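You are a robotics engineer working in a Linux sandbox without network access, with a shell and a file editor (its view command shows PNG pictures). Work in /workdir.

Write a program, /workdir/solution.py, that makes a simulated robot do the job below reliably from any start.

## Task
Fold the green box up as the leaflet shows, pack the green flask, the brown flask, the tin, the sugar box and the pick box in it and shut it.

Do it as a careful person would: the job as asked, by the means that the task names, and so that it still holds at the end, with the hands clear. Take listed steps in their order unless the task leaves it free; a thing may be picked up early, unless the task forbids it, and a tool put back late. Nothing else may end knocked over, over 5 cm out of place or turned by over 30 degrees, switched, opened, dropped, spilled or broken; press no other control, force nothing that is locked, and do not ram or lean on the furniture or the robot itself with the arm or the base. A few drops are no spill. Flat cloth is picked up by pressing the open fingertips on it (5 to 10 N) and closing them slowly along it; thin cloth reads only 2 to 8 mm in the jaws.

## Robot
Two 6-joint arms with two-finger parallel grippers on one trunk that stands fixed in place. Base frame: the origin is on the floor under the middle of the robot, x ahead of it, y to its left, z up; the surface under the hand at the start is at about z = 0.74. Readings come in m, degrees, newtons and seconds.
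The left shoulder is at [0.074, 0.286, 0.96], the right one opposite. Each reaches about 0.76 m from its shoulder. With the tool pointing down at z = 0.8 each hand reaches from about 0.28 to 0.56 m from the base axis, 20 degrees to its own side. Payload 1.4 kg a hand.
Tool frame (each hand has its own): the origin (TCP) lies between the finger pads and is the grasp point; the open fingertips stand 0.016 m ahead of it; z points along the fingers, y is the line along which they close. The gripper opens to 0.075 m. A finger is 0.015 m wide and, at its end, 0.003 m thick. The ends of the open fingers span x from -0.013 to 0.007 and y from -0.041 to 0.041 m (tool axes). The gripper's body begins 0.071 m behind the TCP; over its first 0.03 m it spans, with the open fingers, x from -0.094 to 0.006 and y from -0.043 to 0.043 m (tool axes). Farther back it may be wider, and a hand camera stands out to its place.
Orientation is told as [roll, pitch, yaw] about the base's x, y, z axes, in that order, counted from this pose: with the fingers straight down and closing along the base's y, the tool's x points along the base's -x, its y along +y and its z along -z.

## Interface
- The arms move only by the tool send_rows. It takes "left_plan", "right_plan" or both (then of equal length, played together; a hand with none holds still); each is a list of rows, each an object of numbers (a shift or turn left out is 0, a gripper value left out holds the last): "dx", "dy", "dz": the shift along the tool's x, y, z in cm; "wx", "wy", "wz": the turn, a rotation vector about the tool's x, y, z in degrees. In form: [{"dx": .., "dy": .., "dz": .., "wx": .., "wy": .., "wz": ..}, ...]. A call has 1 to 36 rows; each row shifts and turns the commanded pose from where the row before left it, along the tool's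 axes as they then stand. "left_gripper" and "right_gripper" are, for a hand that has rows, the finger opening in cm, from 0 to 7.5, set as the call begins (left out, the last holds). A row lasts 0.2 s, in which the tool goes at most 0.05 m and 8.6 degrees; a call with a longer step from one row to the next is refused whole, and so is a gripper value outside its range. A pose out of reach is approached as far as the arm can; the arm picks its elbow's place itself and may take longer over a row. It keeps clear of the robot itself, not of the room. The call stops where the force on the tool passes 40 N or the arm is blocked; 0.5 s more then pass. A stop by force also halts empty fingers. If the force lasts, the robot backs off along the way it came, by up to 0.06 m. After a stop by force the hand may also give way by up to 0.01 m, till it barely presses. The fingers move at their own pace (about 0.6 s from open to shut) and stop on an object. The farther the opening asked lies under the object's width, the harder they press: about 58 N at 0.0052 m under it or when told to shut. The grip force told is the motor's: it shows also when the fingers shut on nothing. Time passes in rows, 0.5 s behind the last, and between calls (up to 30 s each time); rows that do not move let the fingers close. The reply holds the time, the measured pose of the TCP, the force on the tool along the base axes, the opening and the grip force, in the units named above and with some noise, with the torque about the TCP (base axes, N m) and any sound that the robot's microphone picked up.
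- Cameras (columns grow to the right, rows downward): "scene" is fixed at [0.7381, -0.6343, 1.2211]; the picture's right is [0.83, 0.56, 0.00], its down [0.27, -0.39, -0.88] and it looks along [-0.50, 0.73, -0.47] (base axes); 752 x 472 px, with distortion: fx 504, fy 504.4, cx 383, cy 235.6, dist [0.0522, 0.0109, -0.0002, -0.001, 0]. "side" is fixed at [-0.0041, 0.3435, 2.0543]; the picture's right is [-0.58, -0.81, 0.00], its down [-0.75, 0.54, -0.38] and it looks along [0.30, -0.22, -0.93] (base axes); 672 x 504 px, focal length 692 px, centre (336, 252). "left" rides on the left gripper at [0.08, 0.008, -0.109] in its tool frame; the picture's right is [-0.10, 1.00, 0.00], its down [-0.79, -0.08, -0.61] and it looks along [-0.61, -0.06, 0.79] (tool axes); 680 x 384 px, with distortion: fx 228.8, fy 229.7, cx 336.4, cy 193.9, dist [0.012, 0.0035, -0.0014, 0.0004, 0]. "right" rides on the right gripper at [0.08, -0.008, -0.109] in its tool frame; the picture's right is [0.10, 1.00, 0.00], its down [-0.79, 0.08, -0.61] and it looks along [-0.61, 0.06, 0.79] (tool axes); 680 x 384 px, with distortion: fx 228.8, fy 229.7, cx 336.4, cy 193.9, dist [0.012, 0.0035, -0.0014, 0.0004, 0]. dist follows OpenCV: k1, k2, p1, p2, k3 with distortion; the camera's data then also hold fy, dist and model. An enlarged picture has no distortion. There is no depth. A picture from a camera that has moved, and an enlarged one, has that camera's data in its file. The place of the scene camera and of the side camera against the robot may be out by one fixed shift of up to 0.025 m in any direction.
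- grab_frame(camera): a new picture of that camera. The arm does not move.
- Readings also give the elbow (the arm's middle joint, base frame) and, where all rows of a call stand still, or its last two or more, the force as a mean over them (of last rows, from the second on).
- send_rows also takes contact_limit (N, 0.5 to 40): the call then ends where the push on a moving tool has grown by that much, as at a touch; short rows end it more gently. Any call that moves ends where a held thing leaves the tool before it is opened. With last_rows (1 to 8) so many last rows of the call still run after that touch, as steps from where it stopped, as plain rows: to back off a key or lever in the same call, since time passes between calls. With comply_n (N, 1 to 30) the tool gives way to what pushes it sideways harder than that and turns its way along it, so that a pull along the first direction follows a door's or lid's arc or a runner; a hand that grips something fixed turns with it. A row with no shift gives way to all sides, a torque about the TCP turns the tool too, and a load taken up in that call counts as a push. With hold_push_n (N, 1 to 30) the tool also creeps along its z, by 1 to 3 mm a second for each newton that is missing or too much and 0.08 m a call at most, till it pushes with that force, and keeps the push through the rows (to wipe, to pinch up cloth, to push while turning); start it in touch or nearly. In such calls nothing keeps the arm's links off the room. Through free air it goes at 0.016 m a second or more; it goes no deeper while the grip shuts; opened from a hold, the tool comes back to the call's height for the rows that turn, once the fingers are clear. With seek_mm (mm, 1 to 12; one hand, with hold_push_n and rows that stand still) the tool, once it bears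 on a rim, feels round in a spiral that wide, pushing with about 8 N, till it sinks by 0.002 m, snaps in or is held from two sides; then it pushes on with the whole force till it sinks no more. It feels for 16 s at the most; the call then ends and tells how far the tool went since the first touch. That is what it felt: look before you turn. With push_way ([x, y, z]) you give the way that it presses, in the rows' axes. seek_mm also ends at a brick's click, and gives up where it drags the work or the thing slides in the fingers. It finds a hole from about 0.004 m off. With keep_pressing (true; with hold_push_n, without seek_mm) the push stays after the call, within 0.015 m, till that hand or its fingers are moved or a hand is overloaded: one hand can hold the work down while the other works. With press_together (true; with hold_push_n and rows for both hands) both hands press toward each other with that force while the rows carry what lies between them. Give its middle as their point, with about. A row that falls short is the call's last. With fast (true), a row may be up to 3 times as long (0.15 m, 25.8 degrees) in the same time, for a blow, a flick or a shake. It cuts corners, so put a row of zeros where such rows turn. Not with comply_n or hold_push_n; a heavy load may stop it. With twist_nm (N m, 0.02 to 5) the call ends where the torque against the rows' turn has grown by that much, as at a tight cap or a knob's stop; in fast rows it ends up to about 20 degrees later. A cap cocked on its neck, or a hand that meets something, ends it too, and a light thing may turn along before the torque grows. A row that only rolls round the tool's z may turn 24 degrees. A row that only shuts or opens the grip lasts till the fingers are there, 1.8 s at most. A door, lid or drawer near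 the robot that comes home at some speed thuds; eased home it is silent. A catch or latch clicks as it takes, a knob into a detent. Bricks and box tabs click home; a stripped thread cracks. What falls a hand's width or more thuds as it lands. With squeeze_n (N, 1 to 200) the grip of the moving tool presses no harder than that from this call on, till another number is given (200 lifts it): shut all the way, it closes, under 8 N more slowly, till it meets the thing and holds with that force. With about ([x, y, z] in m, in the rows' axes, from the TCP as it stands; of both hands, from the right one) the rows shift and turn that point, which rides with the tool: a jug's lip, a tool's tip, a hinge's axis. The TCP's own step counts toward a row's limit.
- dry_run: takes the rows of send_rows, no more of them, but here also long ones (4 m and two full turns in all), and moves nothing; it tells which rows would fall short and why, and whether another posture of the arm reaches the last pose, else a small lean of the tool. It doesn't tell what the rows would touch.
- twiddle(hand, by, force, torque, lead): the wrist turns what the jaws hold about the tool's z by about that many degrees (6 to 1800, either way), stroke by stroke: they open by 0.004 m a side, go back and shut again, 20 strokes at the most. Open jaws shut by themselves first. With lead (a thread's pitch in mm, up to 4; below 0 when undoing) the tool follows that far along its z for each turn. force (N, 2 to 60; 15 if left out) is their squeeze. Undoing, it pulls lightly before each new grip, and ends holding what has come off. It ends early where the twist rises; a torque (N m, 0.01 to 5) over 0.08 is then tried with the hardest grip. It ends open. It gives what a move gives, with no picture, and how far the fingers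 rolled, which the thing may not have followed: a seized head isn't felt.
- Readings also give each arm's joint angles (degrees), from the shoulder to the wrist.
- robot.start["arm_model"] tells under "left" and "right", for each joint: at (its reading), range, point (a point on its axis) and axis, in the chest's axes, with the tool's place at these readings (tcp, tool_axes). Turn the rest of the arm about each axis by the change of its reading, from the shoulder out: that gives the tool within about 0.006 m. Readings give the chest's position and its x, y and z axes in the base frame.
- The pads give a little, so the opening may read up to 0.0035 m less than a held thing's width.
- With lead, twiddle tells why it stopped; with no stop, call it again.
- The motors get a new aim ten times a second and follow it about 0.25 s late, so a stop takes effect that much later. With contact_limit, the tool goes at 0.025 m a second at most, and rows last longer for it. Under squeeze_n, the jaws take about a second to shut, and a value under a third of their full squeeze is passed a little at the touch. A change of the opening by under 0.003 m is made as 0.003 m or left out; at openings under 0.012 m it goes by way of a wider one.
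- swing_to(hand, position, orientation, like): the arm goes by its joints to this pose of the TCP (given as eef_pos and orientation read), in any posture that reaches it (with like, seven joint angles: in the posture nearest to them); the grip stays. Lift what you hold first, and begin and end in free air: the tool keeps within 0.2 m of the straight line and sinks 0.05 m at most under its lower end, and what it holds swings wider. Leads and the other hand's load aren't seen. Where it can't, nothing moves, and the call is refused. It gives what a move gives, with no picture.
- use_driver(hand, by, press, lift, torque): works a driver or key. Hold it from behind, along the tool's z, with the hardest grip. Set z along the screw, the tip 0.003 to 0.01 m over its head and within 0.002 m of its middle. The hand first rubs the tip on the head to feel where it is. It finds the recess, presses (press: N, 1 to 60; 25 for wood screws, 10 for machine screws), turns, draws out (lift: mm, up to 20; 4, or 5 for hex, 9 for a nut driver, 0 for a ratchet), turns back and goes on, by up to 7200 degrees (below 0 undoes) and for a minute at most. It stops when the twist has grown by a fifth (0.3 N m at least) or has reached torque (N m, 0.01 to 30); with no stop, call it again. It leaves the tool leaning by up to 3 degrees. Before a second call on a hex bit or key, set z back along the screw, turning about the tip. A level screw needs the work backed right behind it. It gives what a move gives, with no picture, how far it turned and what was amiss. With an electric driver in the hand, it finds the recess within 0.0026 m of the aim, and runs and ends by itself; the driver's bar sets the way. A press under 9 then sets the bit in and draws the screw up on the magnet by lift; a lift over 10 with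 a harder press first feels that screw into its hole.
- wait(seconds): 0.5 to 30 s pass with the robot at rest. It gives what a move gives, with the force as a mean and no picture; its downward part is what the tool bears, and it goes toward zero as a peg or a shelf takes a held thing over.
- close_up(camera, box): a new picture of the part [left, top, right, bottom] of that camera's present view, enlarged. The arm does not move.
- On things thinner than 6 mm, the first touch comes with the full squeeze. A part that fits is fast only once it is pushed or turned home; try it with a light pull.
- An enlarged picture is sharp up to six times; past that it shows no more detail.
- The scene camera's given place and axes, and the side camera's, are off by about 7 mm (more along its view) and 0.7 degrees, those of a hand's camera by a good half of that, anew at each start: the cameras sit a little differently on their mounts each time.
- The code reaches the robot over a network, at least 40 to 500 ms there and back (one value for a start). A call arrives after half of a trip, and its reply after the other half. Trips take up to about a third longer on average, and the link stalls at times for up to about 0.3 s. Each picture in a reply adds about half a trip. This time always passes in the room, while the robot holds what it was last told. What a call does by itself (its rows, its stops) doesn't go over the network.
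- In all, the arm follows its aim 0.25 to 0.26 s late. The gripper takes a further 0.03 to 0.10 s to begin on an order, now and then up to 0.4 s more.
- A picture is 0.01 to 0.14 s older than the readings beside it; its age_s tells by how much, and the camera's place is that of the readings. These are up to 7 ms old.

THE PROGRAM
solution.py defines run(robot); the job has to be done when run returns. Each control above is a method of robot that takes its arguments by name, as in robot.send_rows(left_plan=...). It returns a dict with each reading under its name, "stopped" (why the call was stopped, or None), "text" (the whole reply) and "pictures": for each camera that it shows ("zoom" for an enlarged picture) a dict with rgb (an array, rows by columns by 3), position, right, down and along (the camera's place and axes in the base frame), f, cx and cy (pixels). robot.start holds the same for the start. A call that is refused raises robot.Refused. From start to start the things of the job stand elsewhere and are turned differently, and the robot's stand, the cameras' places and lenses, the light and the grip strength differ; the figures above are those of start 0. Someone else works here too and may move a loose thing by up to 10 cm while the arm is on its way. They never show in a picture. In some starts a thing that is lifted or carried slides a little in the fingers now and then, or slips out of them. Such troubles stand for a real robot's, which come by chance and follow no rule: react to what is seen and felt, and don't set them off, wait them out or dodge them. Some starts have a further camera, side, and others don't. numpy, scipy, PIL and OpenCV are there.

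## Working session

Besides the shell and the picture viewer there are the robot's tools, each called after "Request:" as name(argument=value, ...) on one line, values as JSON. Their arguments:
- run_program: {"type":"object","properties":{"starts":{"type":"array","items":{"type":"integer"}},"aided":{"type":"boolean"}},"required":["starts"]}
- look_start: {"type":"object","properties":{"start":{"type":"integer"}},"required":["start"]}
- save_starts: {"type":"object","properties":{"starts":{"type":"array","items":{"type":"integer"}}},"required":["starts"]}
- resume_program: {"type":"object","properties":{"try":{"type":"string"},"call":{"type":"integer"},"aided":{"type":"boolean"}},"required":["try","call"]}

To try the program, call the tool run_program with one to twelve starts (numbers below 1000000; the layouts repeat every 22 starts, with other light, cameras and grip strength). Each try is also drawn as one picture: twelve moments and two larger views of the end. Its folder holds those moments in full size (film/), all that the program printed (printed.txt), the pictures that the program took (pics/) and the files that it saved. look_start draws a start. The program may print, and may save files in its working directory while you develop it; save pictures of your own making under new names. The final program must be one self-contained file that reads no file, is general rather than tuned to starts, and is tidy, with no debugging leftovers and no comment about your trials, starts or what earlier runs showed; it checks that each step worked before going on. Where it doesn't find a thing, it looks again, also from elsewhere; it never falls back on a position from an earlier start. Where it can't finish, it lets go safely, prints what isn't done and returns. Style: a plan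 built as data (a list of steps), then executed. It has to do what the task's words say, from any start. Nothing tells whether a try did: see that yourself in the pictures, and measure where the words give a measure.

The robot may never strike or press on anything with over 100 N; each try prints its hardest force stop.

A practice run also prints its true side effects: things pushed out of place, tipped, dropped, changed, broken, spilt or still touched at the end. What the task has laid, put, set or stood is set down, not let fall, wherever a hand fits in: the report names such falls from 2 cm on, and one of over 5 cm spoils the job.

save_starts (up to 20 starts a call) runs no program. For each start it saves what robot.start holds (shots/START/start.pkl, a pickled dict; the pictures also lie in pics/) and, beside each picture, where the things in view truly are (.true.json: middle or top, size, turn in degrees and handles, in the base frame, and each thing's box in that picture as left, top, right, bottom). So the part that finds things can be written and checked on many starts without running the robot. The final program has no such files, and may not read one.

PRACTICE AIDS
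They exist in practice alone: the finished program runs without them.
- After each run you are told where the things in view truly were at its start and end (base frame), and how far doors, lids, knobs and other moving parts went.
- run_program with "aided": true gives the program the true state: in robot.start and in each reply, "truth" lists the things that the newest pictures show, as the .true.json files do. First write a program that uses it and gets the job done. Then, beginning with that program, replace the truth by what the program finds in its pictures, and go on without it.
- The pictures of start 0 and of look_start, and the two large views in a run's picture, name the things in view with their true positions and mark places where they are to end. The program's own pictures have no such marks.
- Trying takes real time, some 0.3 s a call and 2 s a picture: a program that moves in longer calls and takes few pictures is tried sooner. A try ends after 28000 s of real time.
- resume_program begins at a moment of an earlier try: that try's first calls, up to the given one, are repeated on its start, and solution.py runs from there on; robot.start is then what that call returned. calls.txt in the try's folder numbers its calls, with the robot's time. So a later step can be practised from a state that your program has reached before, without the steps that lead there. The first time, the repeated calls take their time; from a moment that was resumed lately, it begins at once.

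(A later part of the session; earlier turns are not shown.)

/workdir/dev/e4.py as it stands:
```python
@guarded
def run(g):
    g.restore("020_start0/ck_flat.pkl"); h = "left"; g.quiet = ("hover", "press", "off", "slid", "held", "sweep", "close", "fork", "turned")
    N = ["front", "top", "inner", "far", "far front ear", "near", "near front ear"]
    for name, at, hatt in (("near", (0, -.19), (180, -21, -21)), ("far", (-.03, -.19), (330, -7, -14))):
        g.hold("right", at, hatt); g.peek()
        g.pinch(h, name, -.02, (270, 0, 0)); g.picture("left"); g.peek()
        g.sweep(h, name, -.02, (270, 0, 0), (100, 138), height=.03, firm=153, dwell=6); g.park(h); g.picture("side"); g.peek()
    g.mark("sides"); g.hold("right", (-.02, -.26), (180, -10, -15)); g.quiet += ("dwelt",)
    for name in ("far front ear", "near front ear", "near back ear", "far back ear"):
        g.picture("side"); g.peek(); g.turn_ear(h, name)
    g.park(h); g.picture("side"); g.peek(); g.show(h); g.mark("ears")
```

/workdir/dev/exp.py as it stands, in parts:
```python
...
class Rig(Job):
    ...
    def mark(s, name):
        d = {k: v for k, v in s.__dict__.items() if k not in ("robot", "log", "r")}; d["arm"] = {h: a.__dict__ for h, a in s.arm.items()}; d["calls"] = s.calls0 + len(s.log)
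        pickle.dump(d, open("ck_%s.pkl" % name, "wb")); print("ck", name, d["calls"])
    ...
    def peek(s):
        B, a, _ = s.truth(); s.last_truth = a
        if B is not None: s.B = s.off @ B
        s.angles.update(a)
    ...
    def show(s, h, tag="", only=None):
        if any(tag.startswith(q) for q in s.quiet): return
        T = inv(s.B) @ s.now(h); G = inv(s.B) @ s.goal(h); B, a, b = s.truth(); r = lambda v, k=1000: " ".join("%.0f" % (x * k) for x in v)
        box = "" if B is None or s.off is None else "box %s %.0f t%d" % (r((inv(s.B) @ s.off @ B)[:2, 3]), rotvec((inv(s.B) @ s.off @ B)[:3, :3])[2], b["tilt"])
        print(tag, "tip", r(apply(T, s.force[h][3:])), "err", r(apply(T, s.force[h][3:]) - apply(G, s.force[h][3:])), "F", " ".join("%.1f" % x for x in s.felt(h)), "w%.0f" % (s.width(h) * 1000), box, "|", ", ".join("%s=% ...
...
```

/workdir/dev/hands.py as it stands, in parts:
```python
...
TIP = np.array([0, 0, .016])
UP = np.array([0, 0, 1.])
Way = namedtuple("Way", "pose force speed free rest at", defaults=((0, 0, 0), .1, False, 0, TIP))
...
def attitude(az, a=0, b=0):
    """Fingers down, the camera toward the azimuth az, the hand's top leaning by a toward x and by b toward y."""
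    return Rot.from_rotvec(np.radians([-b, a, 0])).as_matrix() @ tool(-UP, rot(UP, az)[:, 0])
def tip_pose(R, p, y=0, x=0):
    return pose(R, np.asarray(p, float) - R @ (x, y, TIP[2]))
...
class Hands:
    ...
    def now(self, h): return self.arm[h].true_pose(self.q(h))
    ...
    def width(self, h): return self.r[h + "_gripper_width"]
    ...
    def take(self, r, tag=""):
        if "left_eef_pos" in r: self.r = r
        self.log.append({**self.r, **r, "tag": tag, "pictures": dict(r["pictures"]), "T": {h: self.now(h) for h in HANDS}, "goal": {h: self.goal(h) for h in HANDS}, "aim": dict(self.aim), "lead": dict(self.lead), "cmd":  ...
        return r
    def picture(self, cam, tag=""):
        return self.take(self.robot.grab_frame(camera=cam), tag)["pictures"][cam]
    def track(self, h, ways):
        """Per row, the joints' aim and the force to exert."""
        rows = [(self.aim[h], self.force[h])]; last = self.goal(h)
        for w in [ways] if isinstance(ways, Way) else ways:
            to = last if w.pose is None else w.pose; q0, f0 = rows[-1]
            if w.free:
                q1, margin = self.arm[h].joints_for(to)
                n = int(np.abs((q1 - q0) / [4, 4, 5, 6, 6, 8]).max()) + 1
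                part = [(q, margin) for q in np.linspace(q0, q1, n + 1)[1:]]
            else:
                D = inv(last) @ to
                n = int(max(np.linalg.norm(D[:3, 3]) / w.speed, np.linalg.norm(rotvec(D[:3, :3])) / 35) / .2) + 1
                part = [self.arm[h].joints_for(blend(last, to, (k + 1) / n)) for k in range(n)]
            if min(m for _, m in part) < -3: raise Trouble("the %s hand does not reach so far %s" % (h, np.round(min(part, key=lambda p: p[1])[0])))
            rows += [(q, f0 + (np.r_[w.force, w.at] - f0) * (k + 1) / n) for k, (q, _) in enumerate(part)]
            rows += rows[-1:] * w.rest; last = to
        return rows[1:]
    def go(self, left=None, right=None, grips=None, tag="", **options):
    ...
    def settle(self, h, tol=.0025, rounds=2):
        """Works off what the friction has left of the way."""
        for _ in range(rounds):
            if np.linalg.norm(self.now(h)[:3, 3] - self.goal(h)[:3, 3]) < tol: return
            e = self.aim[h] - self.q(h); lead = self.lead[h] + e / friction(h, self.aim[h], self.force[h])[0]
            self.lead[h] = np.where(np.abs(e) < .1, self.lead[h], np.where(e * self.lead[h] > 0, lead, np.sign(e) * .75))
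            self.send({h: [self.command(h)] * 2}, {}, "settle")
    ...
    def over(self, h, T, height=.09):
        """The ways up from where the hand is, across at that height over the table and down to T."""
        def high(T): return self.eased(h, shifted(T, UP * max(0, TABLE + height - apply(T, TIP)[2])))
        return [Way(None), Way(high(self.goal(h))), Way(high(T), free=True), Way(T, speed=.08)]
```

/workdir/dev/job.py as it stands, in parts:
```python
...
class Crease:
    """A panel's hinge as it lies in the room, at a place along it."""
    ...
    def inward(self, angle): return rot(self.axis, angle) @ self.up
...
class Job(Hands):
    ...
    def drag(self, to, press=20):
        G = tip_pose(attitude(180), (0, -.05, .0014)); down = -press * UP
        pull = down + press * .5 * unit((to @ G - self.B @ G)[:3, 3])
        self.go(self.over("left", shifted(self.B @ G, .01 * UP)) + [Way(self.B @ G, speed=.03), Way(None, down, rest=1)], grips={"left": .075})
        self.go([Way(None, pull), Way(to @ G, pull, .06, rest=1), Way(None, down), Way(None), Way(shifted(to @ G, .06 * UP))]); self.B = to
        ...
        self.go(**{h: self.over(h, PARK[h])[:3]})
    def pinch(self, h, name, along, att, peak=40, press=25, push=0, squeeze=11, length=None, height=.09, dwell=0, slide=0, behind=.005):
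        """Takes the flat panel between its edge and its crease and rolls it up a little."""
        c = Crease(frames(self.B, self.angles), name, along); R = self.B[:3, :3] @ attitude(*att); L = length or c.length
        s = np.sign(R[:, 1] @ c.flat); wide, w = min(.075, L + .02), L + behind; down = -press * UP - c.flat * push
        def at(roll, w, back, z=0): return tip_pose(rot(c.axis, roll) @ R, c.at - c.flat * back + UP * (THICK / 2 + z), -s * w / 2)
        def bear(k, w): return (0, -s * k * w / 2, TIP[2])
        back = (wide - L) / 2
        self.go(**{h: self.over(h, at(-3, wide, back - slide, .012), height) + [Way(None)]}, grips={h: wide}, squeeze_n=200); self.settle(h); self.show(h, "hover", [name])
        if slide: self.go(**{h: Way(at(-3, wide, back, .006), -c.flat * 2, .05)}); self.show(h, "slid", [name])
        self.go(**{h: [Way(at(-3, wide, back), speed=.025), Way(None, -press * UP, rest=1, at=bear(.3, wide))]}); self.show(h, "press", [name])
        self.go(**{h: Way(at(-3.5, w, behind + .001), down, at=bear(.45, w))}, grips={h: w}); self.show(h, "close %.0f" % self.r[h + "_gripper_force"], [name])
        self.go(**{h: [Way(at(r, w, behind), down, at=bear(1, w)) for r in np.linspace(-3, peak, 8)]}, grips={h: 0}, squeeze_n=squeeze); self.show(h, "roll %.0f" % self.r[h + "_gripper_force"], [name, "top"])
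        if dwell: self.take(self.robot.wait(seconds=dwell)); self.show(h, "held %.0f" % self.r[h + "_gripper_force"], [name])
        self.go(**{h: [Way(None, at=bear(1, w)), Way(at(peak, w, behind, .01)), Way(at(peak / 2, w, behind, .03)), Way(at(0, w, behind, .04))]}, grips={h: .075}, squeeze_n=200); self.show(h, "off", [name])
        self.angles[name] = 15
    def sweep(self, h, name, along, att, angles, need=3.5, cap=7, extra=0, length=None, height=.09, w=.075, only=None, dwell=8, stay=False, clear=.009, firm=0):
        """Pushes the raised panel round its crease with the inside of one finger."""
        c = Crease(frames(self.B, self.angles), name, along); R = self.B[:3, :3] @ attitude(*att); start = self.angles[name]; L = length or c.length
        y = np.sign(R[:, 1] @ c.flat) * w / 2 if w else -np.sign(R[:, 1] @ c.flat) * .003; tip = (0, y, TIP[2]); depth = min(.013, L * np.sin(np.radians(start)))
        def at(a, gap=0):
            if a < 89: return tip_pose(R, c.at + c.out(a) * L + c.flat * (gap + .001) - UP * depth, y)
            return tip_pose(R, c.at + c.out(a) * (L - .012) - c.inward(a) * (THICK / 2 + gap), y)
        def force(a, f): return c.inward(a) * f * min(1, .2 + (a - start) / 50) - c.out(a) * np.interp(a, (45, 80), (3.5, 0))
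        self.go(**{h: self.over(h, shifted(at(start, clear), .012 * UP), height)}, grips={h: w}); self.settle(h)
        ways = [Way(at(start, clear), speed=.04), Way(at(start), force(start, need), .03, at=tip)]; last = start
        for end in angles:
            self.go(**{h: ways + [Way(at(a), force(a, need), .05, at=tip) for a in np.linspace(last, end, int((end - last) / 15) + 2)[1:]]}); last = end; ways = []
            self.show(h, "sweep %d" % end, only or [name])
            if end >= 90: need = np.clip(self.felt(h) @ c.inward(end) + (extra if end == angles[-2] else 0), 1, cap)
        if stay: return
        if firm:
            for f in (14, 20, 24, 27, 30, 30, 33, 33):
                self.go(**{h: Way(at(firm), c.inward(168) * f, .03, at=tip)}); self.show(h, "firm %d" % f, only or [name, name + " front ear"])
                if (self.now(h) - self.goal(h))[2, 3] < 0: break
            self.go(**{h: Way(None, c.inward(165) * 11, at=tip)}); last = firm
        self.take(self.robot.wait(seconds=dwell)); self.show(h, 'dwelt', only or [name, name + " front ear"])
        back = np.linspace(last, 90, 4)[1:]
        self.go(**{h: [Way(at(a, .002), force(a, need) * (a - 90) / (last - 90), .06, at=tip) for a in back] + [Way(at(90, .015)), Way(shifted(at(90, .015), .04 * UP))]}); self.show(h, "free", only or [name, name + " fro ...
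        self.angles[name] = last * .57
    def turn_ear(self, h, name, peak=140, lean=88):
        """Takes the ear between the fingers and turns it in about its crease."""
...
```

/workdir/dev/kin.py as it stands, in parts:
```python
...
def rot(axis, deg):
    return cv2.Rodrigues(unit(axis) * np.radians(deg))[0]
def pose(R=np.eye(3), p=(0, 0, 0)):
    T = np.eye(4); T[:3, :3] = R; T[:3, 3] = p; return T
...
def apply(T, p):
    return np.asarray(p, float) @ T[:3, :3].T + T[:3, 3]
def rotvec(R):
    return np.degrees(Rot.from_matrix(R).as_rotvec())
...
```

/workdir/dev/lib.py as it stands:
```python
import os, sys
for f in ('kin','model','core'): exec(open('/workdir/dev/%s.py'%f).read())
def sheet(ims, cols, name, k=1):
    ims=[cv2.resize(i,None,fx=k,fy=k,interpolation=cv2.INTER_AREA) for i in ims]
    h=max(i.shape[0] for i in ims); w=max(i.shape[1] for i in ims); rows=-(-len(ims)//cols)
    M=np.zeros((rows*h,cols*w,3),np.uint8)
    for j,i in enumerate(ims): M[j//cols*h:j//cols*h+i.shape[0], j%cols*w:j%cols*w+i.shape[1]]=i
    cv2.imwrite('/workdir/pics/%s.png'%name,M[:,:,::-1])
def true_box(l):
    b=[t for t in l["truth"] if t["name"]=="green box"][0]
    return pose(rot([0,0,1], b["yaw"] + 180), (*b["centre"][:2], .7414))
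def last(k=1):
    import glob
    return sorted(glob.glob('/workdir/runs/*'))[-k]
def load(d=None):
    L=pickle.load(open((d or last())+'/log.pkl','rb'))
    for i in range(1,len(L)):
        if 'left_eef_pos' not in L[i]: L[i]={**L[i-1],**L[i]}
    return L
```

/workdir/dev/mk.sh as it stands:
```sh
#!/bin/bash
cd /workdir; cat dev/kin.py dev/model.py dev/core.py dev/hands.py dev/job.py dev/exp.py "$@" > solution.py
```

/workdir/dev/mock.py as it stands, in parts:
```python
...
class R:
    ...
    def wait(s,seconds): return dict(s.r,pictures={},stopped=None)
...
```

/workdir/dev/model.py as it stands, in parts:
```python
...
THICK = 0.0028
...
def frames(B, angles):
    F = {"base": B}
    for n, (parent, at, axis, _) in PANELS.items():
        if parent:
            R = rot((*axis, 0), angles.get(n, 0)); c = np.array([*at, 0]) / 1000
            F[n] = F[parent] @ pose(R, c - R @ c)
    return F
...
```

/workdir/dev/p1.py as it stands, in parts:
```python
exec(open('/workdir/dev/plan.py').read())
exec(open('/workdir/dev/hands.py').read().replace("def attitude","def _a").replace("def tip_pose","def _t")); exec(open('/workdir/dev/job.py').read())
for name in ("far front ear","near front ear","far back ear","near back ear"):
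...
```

```bash
cd /workdir && cat > /tmp/a.py <<'E'
exec(open('/workdir/dev/lib.py').read()); exec(open('/workdir/dev/hands.py').read())
for run in ('043_start0','043_start5','043_start10','043_start7'):
    L=load('/workdir/runs/'+run); print(run)
    for l in L[3:8]:
        b=[t for t in l.get('truth',[]) if t['name']=='green box']
        print('  ',l['tag'],list(l['pictures']),l['T']['left'][:3,3],l['goal']['left'][:3,3],b and (b[0]['centre'],b[0]['yaw']), l['B'][:2,3])
E
python3 /tmp/a.py; ls runs/043_start7/film
```

```text
043_start0
   cal ['left'] [0.3666 0.1923 0.8577] [0.3637 0.1912 0.8572] ([0.371, 0.251, 0.741], -179.0) [0.3657 0.2403]
    [] [0.3664 0.1918 0.7543] [0.3663 0.1903 0.7588] ([0.371, 0.251, 0.741], -179.0) [0.3657 0.2403]
    [] [0.3963 0.3175 0.8193] [0.395  0.31   0.8188] ([0.388, 0.364, 0.742], -176.0) [0.3657 0.2403]
    ['scene'] [0.3963 0.3175 0.8193] [0.395  0.31   0.8188] ([0.388, 0.364, 0.742], -176.0) [0.395 0.36 ]
    [] [0.3157 0.3974 0.8762] [0.3163 0.3977 0.8769] ([0.388, 0.364, 0.742], -176.0) [0.3833 0.3532]
043_start5
   cal ['left'] [0.3721 0.0872 0.856 ] [0.3711 0.0874 0.8572] ([0.377, 0.145, 0.741], 174.0) [0.3791 0.1355]
    [] [0.3725 0.0855 0.756 ] [0.3734 0.0858 0.7588] ([0.377, 0.145, 0.741], 174.0) [0.3791 0.1355]
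    [] [0.3978 0.3176 0.8191] [0.395  0.31   0.8188] ([0.389, 0.356, 0.742], 180.0) [0.3791 0.1355]
    ['scene'] [0.3978 0.3176 0.8191] [0.395  0.31   0.8188] ([0.389, 0.356, 0.742], 180.0) [0.395 0.36 ]
    [] [0.3304 0.3968 0.8787] [0.3298 0.3955 0.8769] ([0.389, 0.356, 0.742], 180.0) [0.3932 0.3463]
043_start10
   cal ['left'] [0.3321 0.2005 0.8571] [0.3311 0.1996 0.8572] ([0.34, 0.255, 0.741], 177.0) [0.3357 0.2486]
    [] [0.3329 0.1987 0.7566] [0.3337 0.1986 0.7588] ([0.34, 0.255, 0.741], 177.0) [0.3357 0.2486]
    [] [0.3975 0.3183 0.8209] [0.395  0.31   0.8188] ([0.389, 0.366, 0.742], -180.0) [0.3357 0.2486]
    ['scene'] [0.3975 0.3183 0.8209] [0.395  0.31   0.8188] ([0.389, 0.366, 0.742], -180.0) [0.395 0.36 ]
    [] [0.3194 0.4091 0.8778] [0.3186 0.4078 0.8769] ([0.389, 0.366, 0.742], -180.0) [0.3831 0.3602]
043_start7
   cal ['left'] [0.5084 0.2097 0.8571] [0.5086 0.2101 0.8572] ([0.499, 0.258, 0.741], -170.0) [0.5033 0.2589]
    [] [0.5093 0.21   0.7568] [0.5114 0.2095 0.7588] ([0.499, 0.258, 0.741], -170.0) [0.5033 0.2589]
    [] [0.3971 0.3135 0.8199] [0.395  0.31   0.8188] ([0.423, 0.338, 0.742], -172.0) [0.5033 0.2589]
    ['scene'] [0.3971 0.3135 0.8199] [0.395  0.31   0.8188] ([0.423, 0.338, 0.742], -172.0) [0.395 0.36 ]
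    [] [0.3594 0.3817 0.8776] [0.3586 0.3809 0.8769] ([0.423, 0.338, 0.742], -172.0) [0.4284 0.3399]
00_0s.png
01_16s.png
02_23s.png
03_35s.png
04_49s.png
05_71s.png
06_84s.png
07_95s.png
08_111s.png
09_127s.png
10_142s.png
11_145s.png
```

```bash
cd /workdir
python3 - <<'E'
s=open('/workdir/dev/job.py').read()
s=s.replace("Way(None, -press * UP, rest=1, at=bear(.3, wide))","Way(None, down, rest=1, at=bear(.3, wide))")
open('/workdir/dev/job.py','w').write(s)
s=open('/workdir/dev/e4.py').read()
s=s.replace('''    for name, at, hatt in (("near"''','''    g.drag(pose(p=(.412, .36, g.B[2, 3]))); g.picture("side"); g.peek(); print(g.B[:3, 3]); g.mark("flat")
    for name, at, hatt in (("near"''').replace("g.pinch(h, name, -.02, (270, 0, 0));","g.pinch(h, name, -.02, (270, 0, 0), push=2);")
open('/workdir/dev/e4.py','w').write(s)
E
dev/mk.sh dev/e4.py && python3 dev/mock.py runs/020_start0 5
```

```text
mock calls 69 rows 641 cpu 3 | last: ['ck ears 116']
```

Request:
resume_program(try="020_start0", call=31, aided=true)

```text
start 0: the program ran to its end; ended at 147 s after 33 calls; force stops 1, the hardest at 40 N; side effects: kit box lid is still touched; picture: runs/045_start0/film.png
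truly, at the start (base frame, m): green box middle [0.371, 0.251, 0.741], turned -179.0 degrees; green flask middle [0.387, -0.256, 0.758], turned -86.0 degrees; green box inside top [0.371, 0.249, 0.743], turned -179.0 degrees; brown flask middle [0.311, -0.262, 0.758], turned -86.0 degrees; tin middle [0.519, -0.201, 0.757], turned -86.0 degrees; sugar box middle [0.526, -0.291, 0.758], turned -86.0 degrees; pick box middle [0.456, -0.251, 0.757], turned -86.0 degrees; green box right lid wing middle [0.251, 0.035, 0.741], turned to 0.0 degrees (shut 90.0, open 0.0); green box lid middle [0.373, 0.04, 0.741], turned to 0.0 degrees (shut 90.0, open 0.0); green box right back ear middle [0.239, 0.142, 0.741], turned to 0.0 degrees (shut 90.0, open 0.0); green box back wall middle [0.372, 0.143, 0.741], turned to -0.0 degrees (shut 90.0, open 0.0); green box lid flap middle [0.374, -0.059, 0.741], turned to 0.0 degrees (shut 90.0, open 0.0); kit goods board middle [0.418, -0.254, 0.744], turned -86.0 degrees; green box right side middle [0.238, 0.25, 0.741], turned to 0.0 degrees (shut 90.0, open 0.0); green box left lid wing middle [0.496, 0.038, 0.741], turned to 0.0 degrees (shut 90.0, open 0.0); green box left back ear middle [0.505, 0.145, 0.741], turned to 0.0 degrees (shut 90.0, open 0.0)
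truly, at the end (base frame, m): green box middle [0.422, 0.37, 0.742], turned -179.0 degrees; green flask middle [0.387, -0.256, 0.758], turned -86.0 degrees; green box inside top [0.422, 0.368, 0.743], turned -179.0 degrees; brown flask middle [0.311, -0.262, 0.758], turned -86.0 degrees; tin middle [0.519, -0.201, 0.757], turned -86.0 degrees; sugar box middle [0.526, -0.291, 0.758], turned -86.0 degrees; pick box middle [0.456, -0.251, 0.757], turned -86.0 degrees; green box left side middle [0.555, 0.372, 0.742], turned to 0.0 degrees (shut 90.0, open 0.0); green box lid middle [0.426, 0.158, 0.741], turned to 0.0 degrees (shut 90.0, open 0.0); green box left back ear middle [0.557, 0.265, 0.742], turned to 0.6 degrees (shut 90.0, open 0.0); green box back wall middle [0.424, 0.261, 0.742], turned to -0.0 degrees (shut 90.0, open 0.0); green box right lid wing middle [0.304, 0.153, 0.742], turned to 0.1 degrees (shut 90.0, open 0.0); green box lid flap middle [0.428, 0.06, 0.742], turned to 0.0 degrees (shut 90.0, open 0.0); green box right back ear middle [0.304, 0.264, 0.769], turned to -30.4 degrees (shut 90.0, open 0.0); green box left front ear middle [0.553, 0.48, 0.742], turned to 0.0 degrees (shut 90.0, open 0.0); green box left lid wing middle [0.548, 0.157, 0.742], turned to 0.0 degrees (shut 90.0, open 0.0)
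truly, parts that move: green box right lid wing turns from 90 (shut) to 0 (open) degrees: 0 at the start, 0 to 0.1 on the way, 0.1 at the end; green box lid turns from 90 (shut) to 0 (open) degrees: 0 at the start, 0 to 0 on the way, 0 at the end; green box right back ear turns from 90 (shut) to 0 (open) degrees: 0 at the start, -57.2 to 0 on the way, -30.4 at the end; green box back wall turns from 90 (shut) to 0 (open) degrees: -0 at the start, -0 to -0 on the way, -0 at the end; green box lid flap turns from 90 (shut) to 0 (open) degrees: 0 at the start, 0 to 0 on the way, 0 at the end; green box right side turns from 90 (shut) to 0 (open) degrees: 0 at the start, 0 to 155.7 on the way, 92.5 at the end; green box left lid wing turns from 90 (shut) to 0 (open) degrees: 0 at the start, 0 to 0 on the way, 0 at the end; green box left back ear turns from 90 (shut) to 0 (open) degrees: 0 at the start, 0 to 0.6 on the way, 0.6 at the end
[0.4123 0.359  0.7414]
ck flat 34
roll 13 tip -104 -19 -2 err -2 1 -3 F 3.0 0.2 -24.0 w49 box -1 0 0 t0 | near=44
firm 14 tip -68 -18 27 err 2 2 7 F 3.7 -0.8 -19.3 w75 box 6 -0 -1 t0 | near=140, near front ear=-4
firm 20 tip -66 -17 25 err 4 3 6 F 5.0 -0.7 -24.5 w75 box 6 -0 -1 t0 | near=143, near front ear=-11
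firm 24 tip -65 -17 23 err 5 3 3 F 6.1 -0.5 -27.3 w75 box 6 -0 -1 t0 | near=145, near front ear=-18
firm 27 tip -64 -17 22 err 7 3 2 F 6.6 -0.3 -29.0 w75 box 6 -0 -1 t0 | near=148, near front ear=-24
firm 30 tip -63 -17 21 err 8 3 1 F 7.3 -0.2 -30.9 w75 box 6 -0 -1 t0 | near=150, near front ear=-29
firm 30 tip -62 -17 20 err 8 3 -0 F 7.2 -0.1 -30.3 w75 box 6 -0 -1 t0 | near=151, near front ear=-35
firm 33 tip -61 -17 18 err 9 3 -2 F 7.5 -0.0 -31.2 w75 box 6 -0 -1 t0 | near=153, near front ear=-42
dwelt tip -62 -18 19 err 9 2 -1 F 2.5 -0.1 -10.0 w75 box 6 -0 -1 t0 | near=156, near front ear=-57
free tip -82 -20 81 err 3 0 0 F -0.6 0.1 0.6 w75 box 6 -0 -1 t0 | near=92, near front ear=-30
FAILED Trouble('stopped in row 6 (left hand): the force on the tool passed its limit at 40 N (the readings are from after the stop); the commanded pose is now the measured one') [('run', 580), ('pinch', 478), ('go', 375)]
```

```bash
cd /workdir && head -14 $(ls -d runs/* | tail -1)/printed.txt
```

```text
[0.4123 0.359  0.7414]
ck flat 34
roll 13 tip -104 -19 -2 err -2 1 -3 F 3.0 0.2 -24.0 w49 box -1 0 0 t0 | near=44
firm 14 tip -68 -18 27 err 2 2 7 F 3.7 -0.8 -19.3 w75 box 6 -0 -1 t0 | near=140, near front ear=-4
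firm 20 tip -66 -17 25 err 4 3 6 F 5.0 -0.7 -24.5 w75 box 6 -0 -1 t0 | near=143, near front ear=-11
firm 24 tip -65 -17 23 err 5 3 3 F 6.1 -0.5 -27.3 w75 box 6 -0 -1 t0 | near=145, near front ear=-18
firm 27 tip -64 -17 22 err 7 3 2 F 6.6 -0.3 -29.0 w75 box 6 -0 -1 t0 | near=148, near front ear=-24
firm 30 tip -63 -17 21 err 8 3 1 F 7.3 -0.2 -30.9 w75 box 6 -0 -1 t0 | near=150, near front ear=-29
firm 30 tip -62 -17 20 err 8 3 -0 F 7.2 -0.1 -30.3 w75 box 6 -0 -1 t0 | near=151, near front ear=-35
firm 33 tip -61 -17 18 err 9 3 -2 F 7.5 -0.0 -31.2 w75 box 6 -0 -1 t0 | near=153, near front ear=-42
dwelt tip -62 -18 19 err 9 2 -1 F 2.5 -0.1 -10.0 w75 box 6 -0 -1 t0 | near=156, near front ear=-57
free tip -82 -20 81 err 3 0 0 F -0.6 0.1 0.6 w75 box 6 -0 -1 t0 | near=92, near front ear=-30
FAILED Trouble('stopped in row 6 (left hand): the force on the tool passed its limit at 40 N (the readings are from after the stop); the commanded pose is now the measured one') [('run', 580), ('pinch', 478), ('go', 375)]
```

```bash
cd /workdir
cat > /tmp/a.py <<'E'
exec(open('/workdir/dev/lib.py').read()); exec(open('/workdir/dev/hands.py').read())
import glob
for run in ('045_start0','043_start7','042_start0','032_start0','031_start0','028_start0'):
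    try: L=load('/workdir/runs/'+run)
    except Exception as e: continue
    print(run)
    for l in L:
        if l['force']['left'][2]<-18 or l.get('stopped'):
            print('  ',np.round(l['left_eef_pos'],3),np.round(l['force']['left'][:3]),l['left_wrist_force'],'%.0f'%np.linalg.norm(l['left_wrist_force']),'q3 %.0f'%l['left_joint angles'][3], 'STOP' if l.get('stopped') else '')
E
python3 /tmp/a.py | cut -c1-110 | head -50
```

```text
045_start0
   [0.4   0.312 0.756] [  0.   0. -20.] [1.7, 1.7, 19.9] 20 q3 106 
   [0.277 0.345 0.757] [  2.   0. -25.] [0.7, -0.1, 23.2] 23 q3 148 
   [0.276 0.344 0.757] [  2.   0. -25.] [-3.9, 0.8, 23.3] 24 q3 148 
   [0.298 0.344 0.769] [  2.   0. -25.] [-7.6, -1.5, 20.9] 22 q3 99 
   [0.384 0.349 0.783] [  4.   0. -20.] [-8.4, 1.0, 22.1] 24 q3 119 
   [0.386 0.349 0.781] [  5.   0. -23.] [-8.4, -0.2, 24.1] 26 q3 119 
   [0.387 0.349 0.78 ] [  6.   0. -26.] [-9.9, 0.1, 25.8] 28 q3 119 
   [0.388 0.35  0.779] [  6.   0. -29.] [-8.5, -0.1, 27.3] 29 q3 119 
   [0.388 0.35  0.778] [  6.   0. -29.] [-8.4, 0.5, 27.1] 28 q3 119 
   [0.389 0.35  0.777] [  7.   0. -32.] [-8.8, -0.3, 28.9] 30 q3 119 
   [0.55  0.349 0.76 ] [ -2.  -0. -25.] [-1.6, 0.0, 3.1] 3 q3 51 STOP
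043_start7
   [0.507 0.209 0.758] [  0.   0. -20.] [-7.1, 2.0, 20.3] 22 q3 50 
   [0.289 0.299 0.752] [  0.   0. -25.] [-3.2, 0.1, 26.5] 27 q3 145 
   [0.295 0.3   0.751] [  0.   0. -25.] [-4.6, -1.8, 25.3] 26 q3 145 
   [0.319 0.303 0.777] [  0.   0. -25.] [-3.1, -0.9, 23.3] 24 q3 92 
   [0.396 0.315 0.778] [  8.   1. -18.] [-12.3, 1.5, 18.8] 23 q3 115 
   [0.399 0.316 0.776] [ 12.   1. -25.] [-17.4, 0.5, 25.7] 31 q3 115 
   [0.454 0.327 0.775] [ 12.   1. -25.] [-14.3, 0.4, 14.9] 21 q3 115 
042_start0
   [0.38  0.536 0.753] [  0.   0. -25.] [2.9, 0.2, 24.0] 24 q3 88 
   [0.38  0.538 0.754] [  0.   0. -25.] [1.4, 1.2, 20.4] 20 q3 88 
   [0.372 0.504 0.762] [  0.   0. -25.] [-7.3, 2.4, 25.1] 26 q3 115 
   [0.371 0.496 0.754] [  0.   0. -25.] [-5.8, -0.1, 22.4] 23 q3 115 
   [0.395 0.478 0.753] [  0.   0. -25.] [0.2, -1.9, 23.1] 23 q3 94 
   [0.396 0.478 0.753] [  0.   0. -25.] [1.3, 2.2, 22.6] 23 q3 93 
   [0.396 0.458 0.772] [  0.   0. -25.] [0.2, 4.1, 21.0] 21 q3 110 
032_start0
   [0.523 0.151 0.754] [  0.   0. -25.] [-0.9, 1.0, 22.5] 23 q3 65 
   [0.524 0.151 0.755] [  0.   0. -25.] [1.8, 0.9, 21.2] 21 q3 65 
   [0.494 0.15  0.761] [  0.   0. -25.] [5.9, -2.1, 15.2] 16 q3 127 
   [0.364 0.54  0.754] [  0.   0. -25.] [-0.4, -1.7, 23.7] 24 q3 92 
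   [0.366 0.537 0.754] [  0.   0. -25.] [0.6, 2.9, 22.5] 23 q3 92 
   [0.363 0.516 0.771] [  0.   0. -25.] [1.5, 3.4, 20.0] 20 q3 117 
   [0.396 0.046 0.754] [  0.   0. -25.] [-1.2, 0.8, 23.7] 24 q3 77 
   [0.396 0.048 0.755] [  0.   0. -25.] [1.4, -2.4, 22.2] 22 q3 77 
   [0.393 0.073 0.762] [  0.   0. -25.] [0.2, -0.4, 21.5] 22 q3 109 
   [0.26  0.134 0.756] [  0.   0. -25.] [1.4, 0.5, 24.2] 24 q3 134 
   [0.262 0.136 0.755] [  0.   0. -25.] [-1.1, -0.3, 23.3] 23 q3 134 
   [0.26  0.136 0.755] [  0.   0. -25.] [-0.3, -0.7, 21.8] 22 q3 134 
   [0.251 0.136 0.758] [0. 0. 0.] [-1.9, -1.7, 5.8] 6 q3 133 STOP
   [0.249 0.339 0.758] [  0.   0. -25.] [0.3, 1.4, 24.8] 25 q3 154 
031_start0
   [0.379 0.531 0.754] [  0.  -5. -22.] [0.6, 5.2, 18.8] 20 q3 90 
   [0.379 0.531 0.754] [  0.  -5. -22.] [1.5, 3.6, 18.4] 19 q3 90 
   [0.373 0.505 0.767] [  0.  -5. -22.] [-6.6, 6.5, 26.0] 28 q3 112 
   [0.381 0.476 0.756] [  0.  -5. -22.] [-0.1, 1.0, 18.4] 18 q3 98 
   [0.381 0.481 0.756] [  0.  -5. -22.] [0.7, 3.0, 19.3] 20 q3 98 
   [0.381 0.452 0.764] [  0.  -5. -22.] [0.7, 6.3, 16.2] 17 q3 113 
```

```bash
cd /workdir && python3 - <<'E'
s=open('/workdir/dev/hands.py').read()
s=s.replace("np.linalg.norm(rotvec(D[:3, :3])) / 35) / .2) + 1","np.linalg.norm(rotvec(D[:3, :3])) / 35, np.linalg.norm(w.force - f0[:3]) / 35) / .2) + 1")
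open('/workdir/dev/hands.py','w').write(s)
s=open('/workdir/dev/e4.py').read()
s=s.replace('020_start0/ck_flat','045_start0/ck_flat').replace('''    g.drag(pose(p=(.412, .36, g.B[2, 3]))); g.picture("side"); g.peek(); print(g.B[:3, 3]); g.mark("flat")\n''','').replace("firm=153","firm=149")
open('/workdir/dev/e4.py','w').write(s)
E
dev/mk.sh dev/e4.py && python3 dev/mock.py runs/045_start0 3
```

```text
mock calls 69 rows 623 cpu 3 | last: ['ck ears 118']
```

Request:
resume_program(try="045_start0", call=34, aided=true)

```text
start 0: the program ran to its end; ended at 286 s after 79 calls; force stops 0; side effects: kit box lid is still touched; picture: runs/046_start0/film.png
truly, at the start (base frame, m): green box middle [0.371, 0.251, 0.741], turned -179.0 degrees; green flask middle [0.387, -0.256, 0.758], turned -86.0 degrees; green box inside top [0.371, 0.249, 0.743], turned -179.0 degrees; brown flask middle [0.311, -0.262, 0.758], turned -86.0 degrees; tin middle [0.519, -0.201, 0.757], turned -86.0 degrees; sugar box middle [0.526, -0.291, 0.758], turned -86.0 degrees; pick box middle [0.456, -0.251, 0.757], turned -86.0 degrees; green box right lid wing middle [0.251, 0.035, 0.741], turned to 0.0 degrees (shut 90.0, open 0.0); green box lid middle [0.373, 0.04, 0.741], turned to 0.0 degrees (shut 90.0, open 0.0); green box right back ear middle [0.239, 0.142, 0.741], turned to 0.0 degrees (shut 90.0, open 0.0); green box back wall middle [0.372, 0.143, 0.741], turned to -0.0 degrees (shut 90.0, open 0.0); green box lid flap middle [0.374, -0.059, 0.741], turned to 0.0 degrees (shut 90.0, open 0.0); kit goods board middle [0.418, -0.254, 0.744], turned -86.0 degrees; green box right side middle [0.238, 0.25, 0.741], turned to 0.0 degrees (shut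 90.0, open 0.0); green box left lid wing middle [0.496, 0.038, 0.741], turned to 0.0 degrees (shut 90.0, open 0.0); green box left back ear middle [0.505, 0.145, 0.741], turned to 0.0 degrees (shut 90.0, open 0.0)
truly, at the end (base frame, m): green box middle [0.421, 0.37, 0.742], turned -179.0 degrees; green flask middle [0.387, -0.256, 0.758], turned -86.0 degrees; green box inside top [0.421, 0.368, 0.743], turned -179.0 degrees; brown flask middle [0.311, -0.262, 0.758], turned -86.0 degrees; tin middle [0.519, -0.201, 0.757], turned -86.0 degrees; sugar box middle [0.526, -0.291, 0.758], turned -86.0 degrees; pick box middle [0.456, -0.251, 0.757], turned -86.0 degrees; green box lid flap middle [0.428, 0.06, 0.741], turned to 0.0 degrees (shut 90.0, open 0.0); green box lid middle [0.426, 0.158, 0.741], turned to 0.2 degrees (shut 90.0, open 0.0); green box right lid wing middle [0.303, 0.152, 0.742], turned to 0.1 degrees (shut 90.0, open 0.0); green box left lid wing middle [0.548, 0.158, 0.742], turned to 0.1 degrees (shut 90.0, open 0.0); green box back wall middle [0.423, 0.261, 0.742], turned to -0.2 degrees (shut 90.0, open 0.0); green box right back ear middle [0.29, 0.259, 0.745], turned to 0.8 degrees (shut 90.0, open 0.0); green box right front ear middle [0.286, 0.474, 0.744], turned to -0.0 degrees (shut 90.0, open 0.0); green box left back ear middle [0.503, 0.288, 0.771], turned to 79.9 degrees (shut 90.0, open 0.0); green box right side middle [0.288, 0.367, 0.744], turned to 5.6 degrees (shut 90.0, open 0.0)
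truly, parts that move: green box right lid wing turns from 90 (shut) to 0 (open) degrees: 0 at the start, 0 to 0.1 on the way, 0.1 at the end; green box lid turns from 90 (shut) to 0 (open) degrees: 0 at the start, 0 to 0.3 on the way, 0.2 at the end; green box right back ear turns from 90 (shut) to 0 (open) degrees: 0 at the start, 0 to 0.8 on the way, 0.8 at the end; green box back wall turns from 90 (shut) to 0 (open) degrees: -0 at the start, -0.2 to 0.2 on the way, -0.2 at the end; green box lid flap turns from 90 (shut) to 0 (open) degrees: 0 at the start, 0 to 0 on the way, 0 at the end; green box right side turns from 90 (shut) to 0 (open) degrees: 0 at the start, 0 to 5.7 on the way, 5.6 at the end; green box left lid wing turns from 90 (shut) to 0 (open) degrees: 0 at the start, 0 to 0.1 on the way, 0.1 at the end; green box left back ear turns from 90 (shut) to 0 (open) degrees: 0 at the start, -11.3 to 137.3 on the way, 79.9 at the end
roll 0 tip -96 -19 -7 err 6 1 -8 F 2.9 0.5 -22.6 w33 box 0 -0 0 t0 | near=3
firm 14 tip -48 -15 8 err 24 5 -15 F 0.1 1.0 -1.6 w75 box 1 -0 0 t0 | near=6
dwelt tip -41 -14 8 err 31 6 -14 F -1.2 0.7 2.0 w75 box 1 -0 0 t0 | near=6
free tip -81 -20 83 err 4 0 2 F -0.2 0.1 -0.2 w75 box 1 -0 0 t0 | near=6, near front ear=0
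roll 12 tip 96 -17 -8 err -6 3 -9 F -4.3 0.0 -21.2 w49 box -1 0 0 t0 | far=43
firm 14 tip 75 -17 23 err 4 3 1 F -3.3 -0.2 -14.4 w75 box 0 -0 0 t0 | far=138, far front ear=-2
firm 20 tip 71 -17 19 err -1 3 -3 F -4.2 0.1 -18.6 w75 box 0 -0 0 t0 | far=140, far front ear=-6
dwelt tip 74 -17 22 err 2 3 -0 F -2.9 -0.1 -10.4 w75 box 0 -0 0 t0 | far=141, far front ear=-11
free tip 87 -19 85 err 2 1 4 F -0.4 -0.1 1.9 w75 box 0 -0 0 t0 | far=83, far front ear=-1
ck sides 70
free tip 70 88 86 err 6 2 6 F -0.6 -0.1 -1.4 w14 box 0 -0 0 t0 | far=84, far front ear=81
free tip -79 86 82 err 3 3 2 F -0.1 -0.2 -1.4 w14 box 0 -0 0 t0 | near=6, near front ear=-0
free tip -78 -83 81 err 3 0 1 F -0.4 -0.1 -0.3 w14 box 0 -0 0 t0 | near=6, near back ear=0
free tip 68 -87 84 err 4 -1 3 F -0.7 0.2 1.4 w14 box 4 -0 -1 t0 | far=84, far back ear=80
 tip -117 93 180 err -2 0 1 F 0.1 -0.1 -0.1 w14 box -0 0 0 t0 | far back ear=80, near=6
ck ears 113
```

```bash
cd /workdir && head -14 $(ls -d runs/* | tail -1)/printed.txt
```

```text
roll 0 tip -96 -19 -7 err 6 1 -8 F 2.9 0.5 -22.6 w33 box 0 -0 0 t0 | near=3
firm 14 tip -48 -15 8 err 24 5 -15 F 0.1 1.0 -1.6 w75 box 1 -0 0 t0 | near=6
dwelt tip -41 -14 8 err 31 6 -14 F -1.2 0.7 2.0 w75 box 1 -0 0 t0 | near=6
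free tip -81 -20 83 err 4 0 2 F -0.2 0.1 -0.2 w75 box 1 -0 0 t0 | near=6, near front ear=0
roll 12 tip 96 -17 -8 err -6 3 -9 F -4.3 0.0 -21.2 w49 box -1 0 0 t0 | far=43
firm 14 tip 75 -17 23 err 4 3 1 F -3.3 -0.2 -14.4 w75 box 0 -0 0 t0 | far=138, far front ear=-2
firm 20 tip 71 -17 19 err -1 3 -3 F -4.2 0.1 -18.6 w75 box 0 -0 0 t0 | far=140, far front ear=-6
dwelt tip 74 -17 22 err 2 3 -0 F -2.9 -0.1 -10.4 w75 box 0 -0 0 t0 | far=141, far front ear=-11
free tip 87 -19 85 err 2 1 4 F -0.4 -0.1 1.9 w75 box 0 -0 0 t0 | far=83, far front ear=-1
ck sides 70
free tip 70 88 86 err 6 2 6 F -0.6 -0.1 -1.4 w14 box 0 -0 0 t0 | far=84, far front ear=81
free tip -79 86 82 err 3 3 2 F -0.1 -0.2 -1.4 w14 box 0 -0 0 t0 | near=6, near front ear=-0
free tip -78 -83 81 err 3 0 1 F -0.4 -0.1 -0.3 w14 box 0 -0 0 t0 | near=6, near back ear=0
free tip 68 -87 84 err 4 -1 3 F -0.7 0.2 1.4 w14 box 4 -0 -1 t0 | far=84, far back ear=80
```

```bash
cd /workdir && python3 - <<'E'
s=open('/workdir/dev/job.py').read()
a=s.index("    def pinch("); b=s.index("    def sweep(")
s=s[:a]+'''    def pinch(self, h, name, along, att, peak=40, press=25, push=7, squeeze=14, length=None, height=.09, dwell=0, slide=0, behind=.009):
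        """Takes the flat panel between its edge and its crease and rolls it up a little."""
        c = Crease(frames(self.B, self.angles), name, along); R = self.B[:3, :3] @ attitude(*att); L = length or c.length
        s = np.sign(R[:, 1] @ c.flat); w = L + behind; wide = min(.075, w + .011); down = -press * UP - c.flat * push
        def at(roll, w, back, z=0): return tip_pose(rot(c.axis, roll) @ R, c.at - c.flat * back + UP * (THICK / 2 + z), -s * w / 2)
        def bear(k, w): return (0, -s * k * w / 2, TIP[2])
        self.go(**{h: self.over(h, at(-3, wide, behind - slide, .012), height) + [Way(None)]}, grips={h: wide}, squeeze_n=200); self.settle(h); self.show(h, "hover", [name])
        if slide: self.go(**{h: Way(at(-3, wide, behind, .006), -c.flat * 2, .05)}); self.show(h, "slid", [name])
        self.go(**{h: [Way(at(-3, wide, behind), speed=.025), Way(None, -8 * UP, at=bear(.3, wide)), Way(None, down, at=bear(.3, wide))]}); self.show(h, "press", [name])
        self.go(**{h: Way(at(-3.5, w, behind), down, rest=4, at=bear(.45, w))}, grips={h: w - .009}, squeeze_n=squeeze); self.show(h, "close %.0f" % self.r[h + "_gripper_force"], [name])
        self.go(**{h: [Way(at(r, w, behind), down, at=bear(1, w)) for r in np.linspace(-3, peak, 8)]}, grips={h: L - .009}); self.show(h, "roll %.0f" % self.r[h + "_gripper_force"], [name, "top"])
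        if dwell: self.take(self.robot.wait(seconds=dwell)); self.show(h, "held %.0f" % self.r[h + "_gripper_force"], [name])
        held = self.width(h) > L - .0075
        self.go(**{h: [Way(None, at=bear(1, w)), Way(at(peak, w, behind, .01)), Way(at(peak / 2, w, behind, .03)), Way(at(0, w, behind, .04))]}, grips={h: .075}, squeeze_n=200); self.show(h, "off", [name])
        self.angles[name] = 15
'''+s[b:]
a=s.index("        if firm:"); b=s.index("        self.take(self.robot.wait(seconds=dwell)); self.show(h, 'dwelt'")
s=s[:a]+'''        if firm:
            def level(ways):
                self.go(**{h: ways + [Way(at(firm - 3), c.inward(163) * 8, .03, rest=1, at=tip)]})
                return apply(self.now(h), tip)[2]
            top = level([]); self.show(h, "light", only or [name, name + " front ear"])
            for f in (22, 26, 29, 31, 33, 33):
                sunk = top - level([Way(at(firm), c.inward(163) * f, .03, rest=3, at=tip)]); self.show(h, "firm %d sunk %.1f" % (f, sunk * 1000), only or [name, name + " front ear"])
                if sunk > (L - .012) * (np.sin(np.radians(139)) - np.sin(np.radians(firm))): break
            last = firm
'''+s[b:]
open('/workdir/dev/job.py','w').write(s)
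s=open('/workdir/dev/e4.py').read()
s=s.replace(", push=2);",");").replace('"sweep", "close", ','"sweep", ').replace("firm=149","firm=147").replace('''g.picture("left"); g.peek()\n''','''g.picture("left"); g.peek(); assert g.angles[name] > 8\n''')
open('/workdir/dev/e4.py','w').write(s)
E
dev/mk.sh dev/e4.py && python3 dev/mock.py runs/045_start0 3
```

```text
mock calls 79 rows 769 cpu 4 | last: ['ck ears 128']
```

Request:
resume_program(try="045_start0", call=34, aided=true)

```text
start 0: the program ran to its end; ended at 95 s after 4 calls; force stops 1, the hardest at 40 N; side effects: kit box is still touched; kit box lid is still touched; picture: runs/047_start0/film.png
truly, at the start (base frame, m): green box middle [0.371, 0.251, 0.741], turned -179.0 degrees; green flask middle [0.387, -0.256, 0.758], turned -86.0 degrees; green box inside top [0.371, 0.249, 0.743], turned -179.0 degrees; brown flask middle [0.311, -0.262, 0.758], turned -86.0 degrees; tin middle [0.519, -0.201, 0.757], turned -86.0 degrees; sugar box middle [0.526, -0.291, 0.758], turned -86.0 degrees; pick box middle [0.456, -0.251, 0.757], turned -86.0 degrees; green box right lid wing middle [0.251, 0.035, 0.741], turned to 0.0 degrees (shut 90.0, open 0.0); green box lid middle [0.373, 0.04, 0.741], turned to 0.0 degrees (shut 90.0, open 0.0); green box right back ear middle [0.239, 0.142, 0.741], turned to 0.0 degrees (shut 90.0, open 0.0); green box back wall middle [0.372, 0.143, 0.741], turned to -0.0 degrees (shut 90.0, open 0.0); green box lid flap middle [0.374, -0.059, 0.741], turned to 0.0 degrees (shut 90.0, open 0.0); kit goods board middle [0.418, -0.254, 0.744], turned -86.0 degrees; green box right side middle [0.238, 0.25, 0.741], turned to 0.0 degrees (shut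 90.0, open 0.0); green box left lid wing middle [0.496, 0.038, 0.741], turned to 0.0 degrees (shut 90.0, open 0.0); green box left back ear middle [0.505, 0.145, 0.741], turned to 0.0 degrees (shut 90.0, open 0.0)
truly, at the end (base frame, m): green box middle [0.417, 0.37, 0.741], turned -178.0 degrees; green flask middle [0.387, -0.256, 0.758], turned -86.0 degrees; green box inside top [0.417, 0.368, 0.743], turned -178.0 degrees; brown flask middle [0.311, -0.262, 0.758], turned -86.0 degrees; tin middle [0.519, -0.201, 0.757], turned -86.0 degrees; sugar box middle [0.526, -0.291, 0.758], turned -86.0 degrees; pick box middle [0.456, -0.251, 0.757], turned -86.0 degrees; green box right side middle [0.284, 0.365, 0.742], turned to 0.0 degrees (shut 90.0, open 0.0); green box lid middle [0.425, 0.159, 0.741], turned to 0.0 degrees (shut 90.0, open 0.0); green box back wall middle [0.421, 0.262, 0.741], turned to -0.0 degrees (shut 90.0, open 0.0); green box right back ear middle [0.288, 0.258, 0.742], turned to 0.0 degrees (shut 90.0, open 0.0); green box right lid wing middle [0.302, 0.151, 0.742], turned to 0.0 degrees (shut 90.0, open 0.0); green box lid flap middle [0.428, 0.061, 0.742], turned to 0.0 degrees (shut 90.0, open 0.0); green box right front ear middle [0.281, 0.473, 0.742], turned to 0.0 degrees (shut 90.0, open 0.0); green box left lid wing middle [0.547, 0.16, 0.742], turned to 0.0 degrees (shut 90.0, open 0.0); green box left back ear middle [0.554, 0.267, 0.742], turned to 0.0 degrees (shut 90.0, open 0.0)
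truly, parts that move: green box right lid wing turns from 90 (shut) to 0 (open) degrees: 0 at the start, 0 to 0 on the way, 0 at the end; green box lid turns from 90 (shut) to 0 (open) degrees: 0 at the start, 0 to 0 on the way, 0 at the end; green box right back ear turns from 90 (shut) to 0 (open) degrees: 0 at the start, 0 to 0 on the way, 0 at the end; green box back wall turns from 90 (shut) to 0 (open) degrees: -0 at the start, -0 to -0 on the way, -0 at the end; green box lid flap turns from 90 (shut) to 0 (open) degrees: 0 at the start, 0 to 0 on the way, 0 at the end; green box right side turns from 90 (shut) to 0 (open) degrees: 0 at the start, 0 to 0 on the way, 0 at the end; green box left lid wing turns from 90 (shut) to 0 (open) degrees: 0 at the start, 0 to 0 on the way, 0 at the end; green box left back ear turns from 90 (shut) to 0 (open) degrees: 0 at the start, 0 to 0 on the way, 0 at the end
FAILED Trouble('stopped in row 3 (left hand): the force on the tool passed its limit at 40 N (the readings are from after the stop); the commanded pose is now the measured one') [('run', 583), ('pinch', 478), ('go', 375)]
```

```bash
cd /workdir && head -12 $(ls -d runs/* | tail -1)/printed.txt
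```

```text
FAILED Trouble('stopped in row 3 (left hand): the force on the tool passed its limit at 40 N (the readings are from after the stop); the commanded pose is now the measured one') [('run', 583), ('pinch', 478), ('go', 375)]
```

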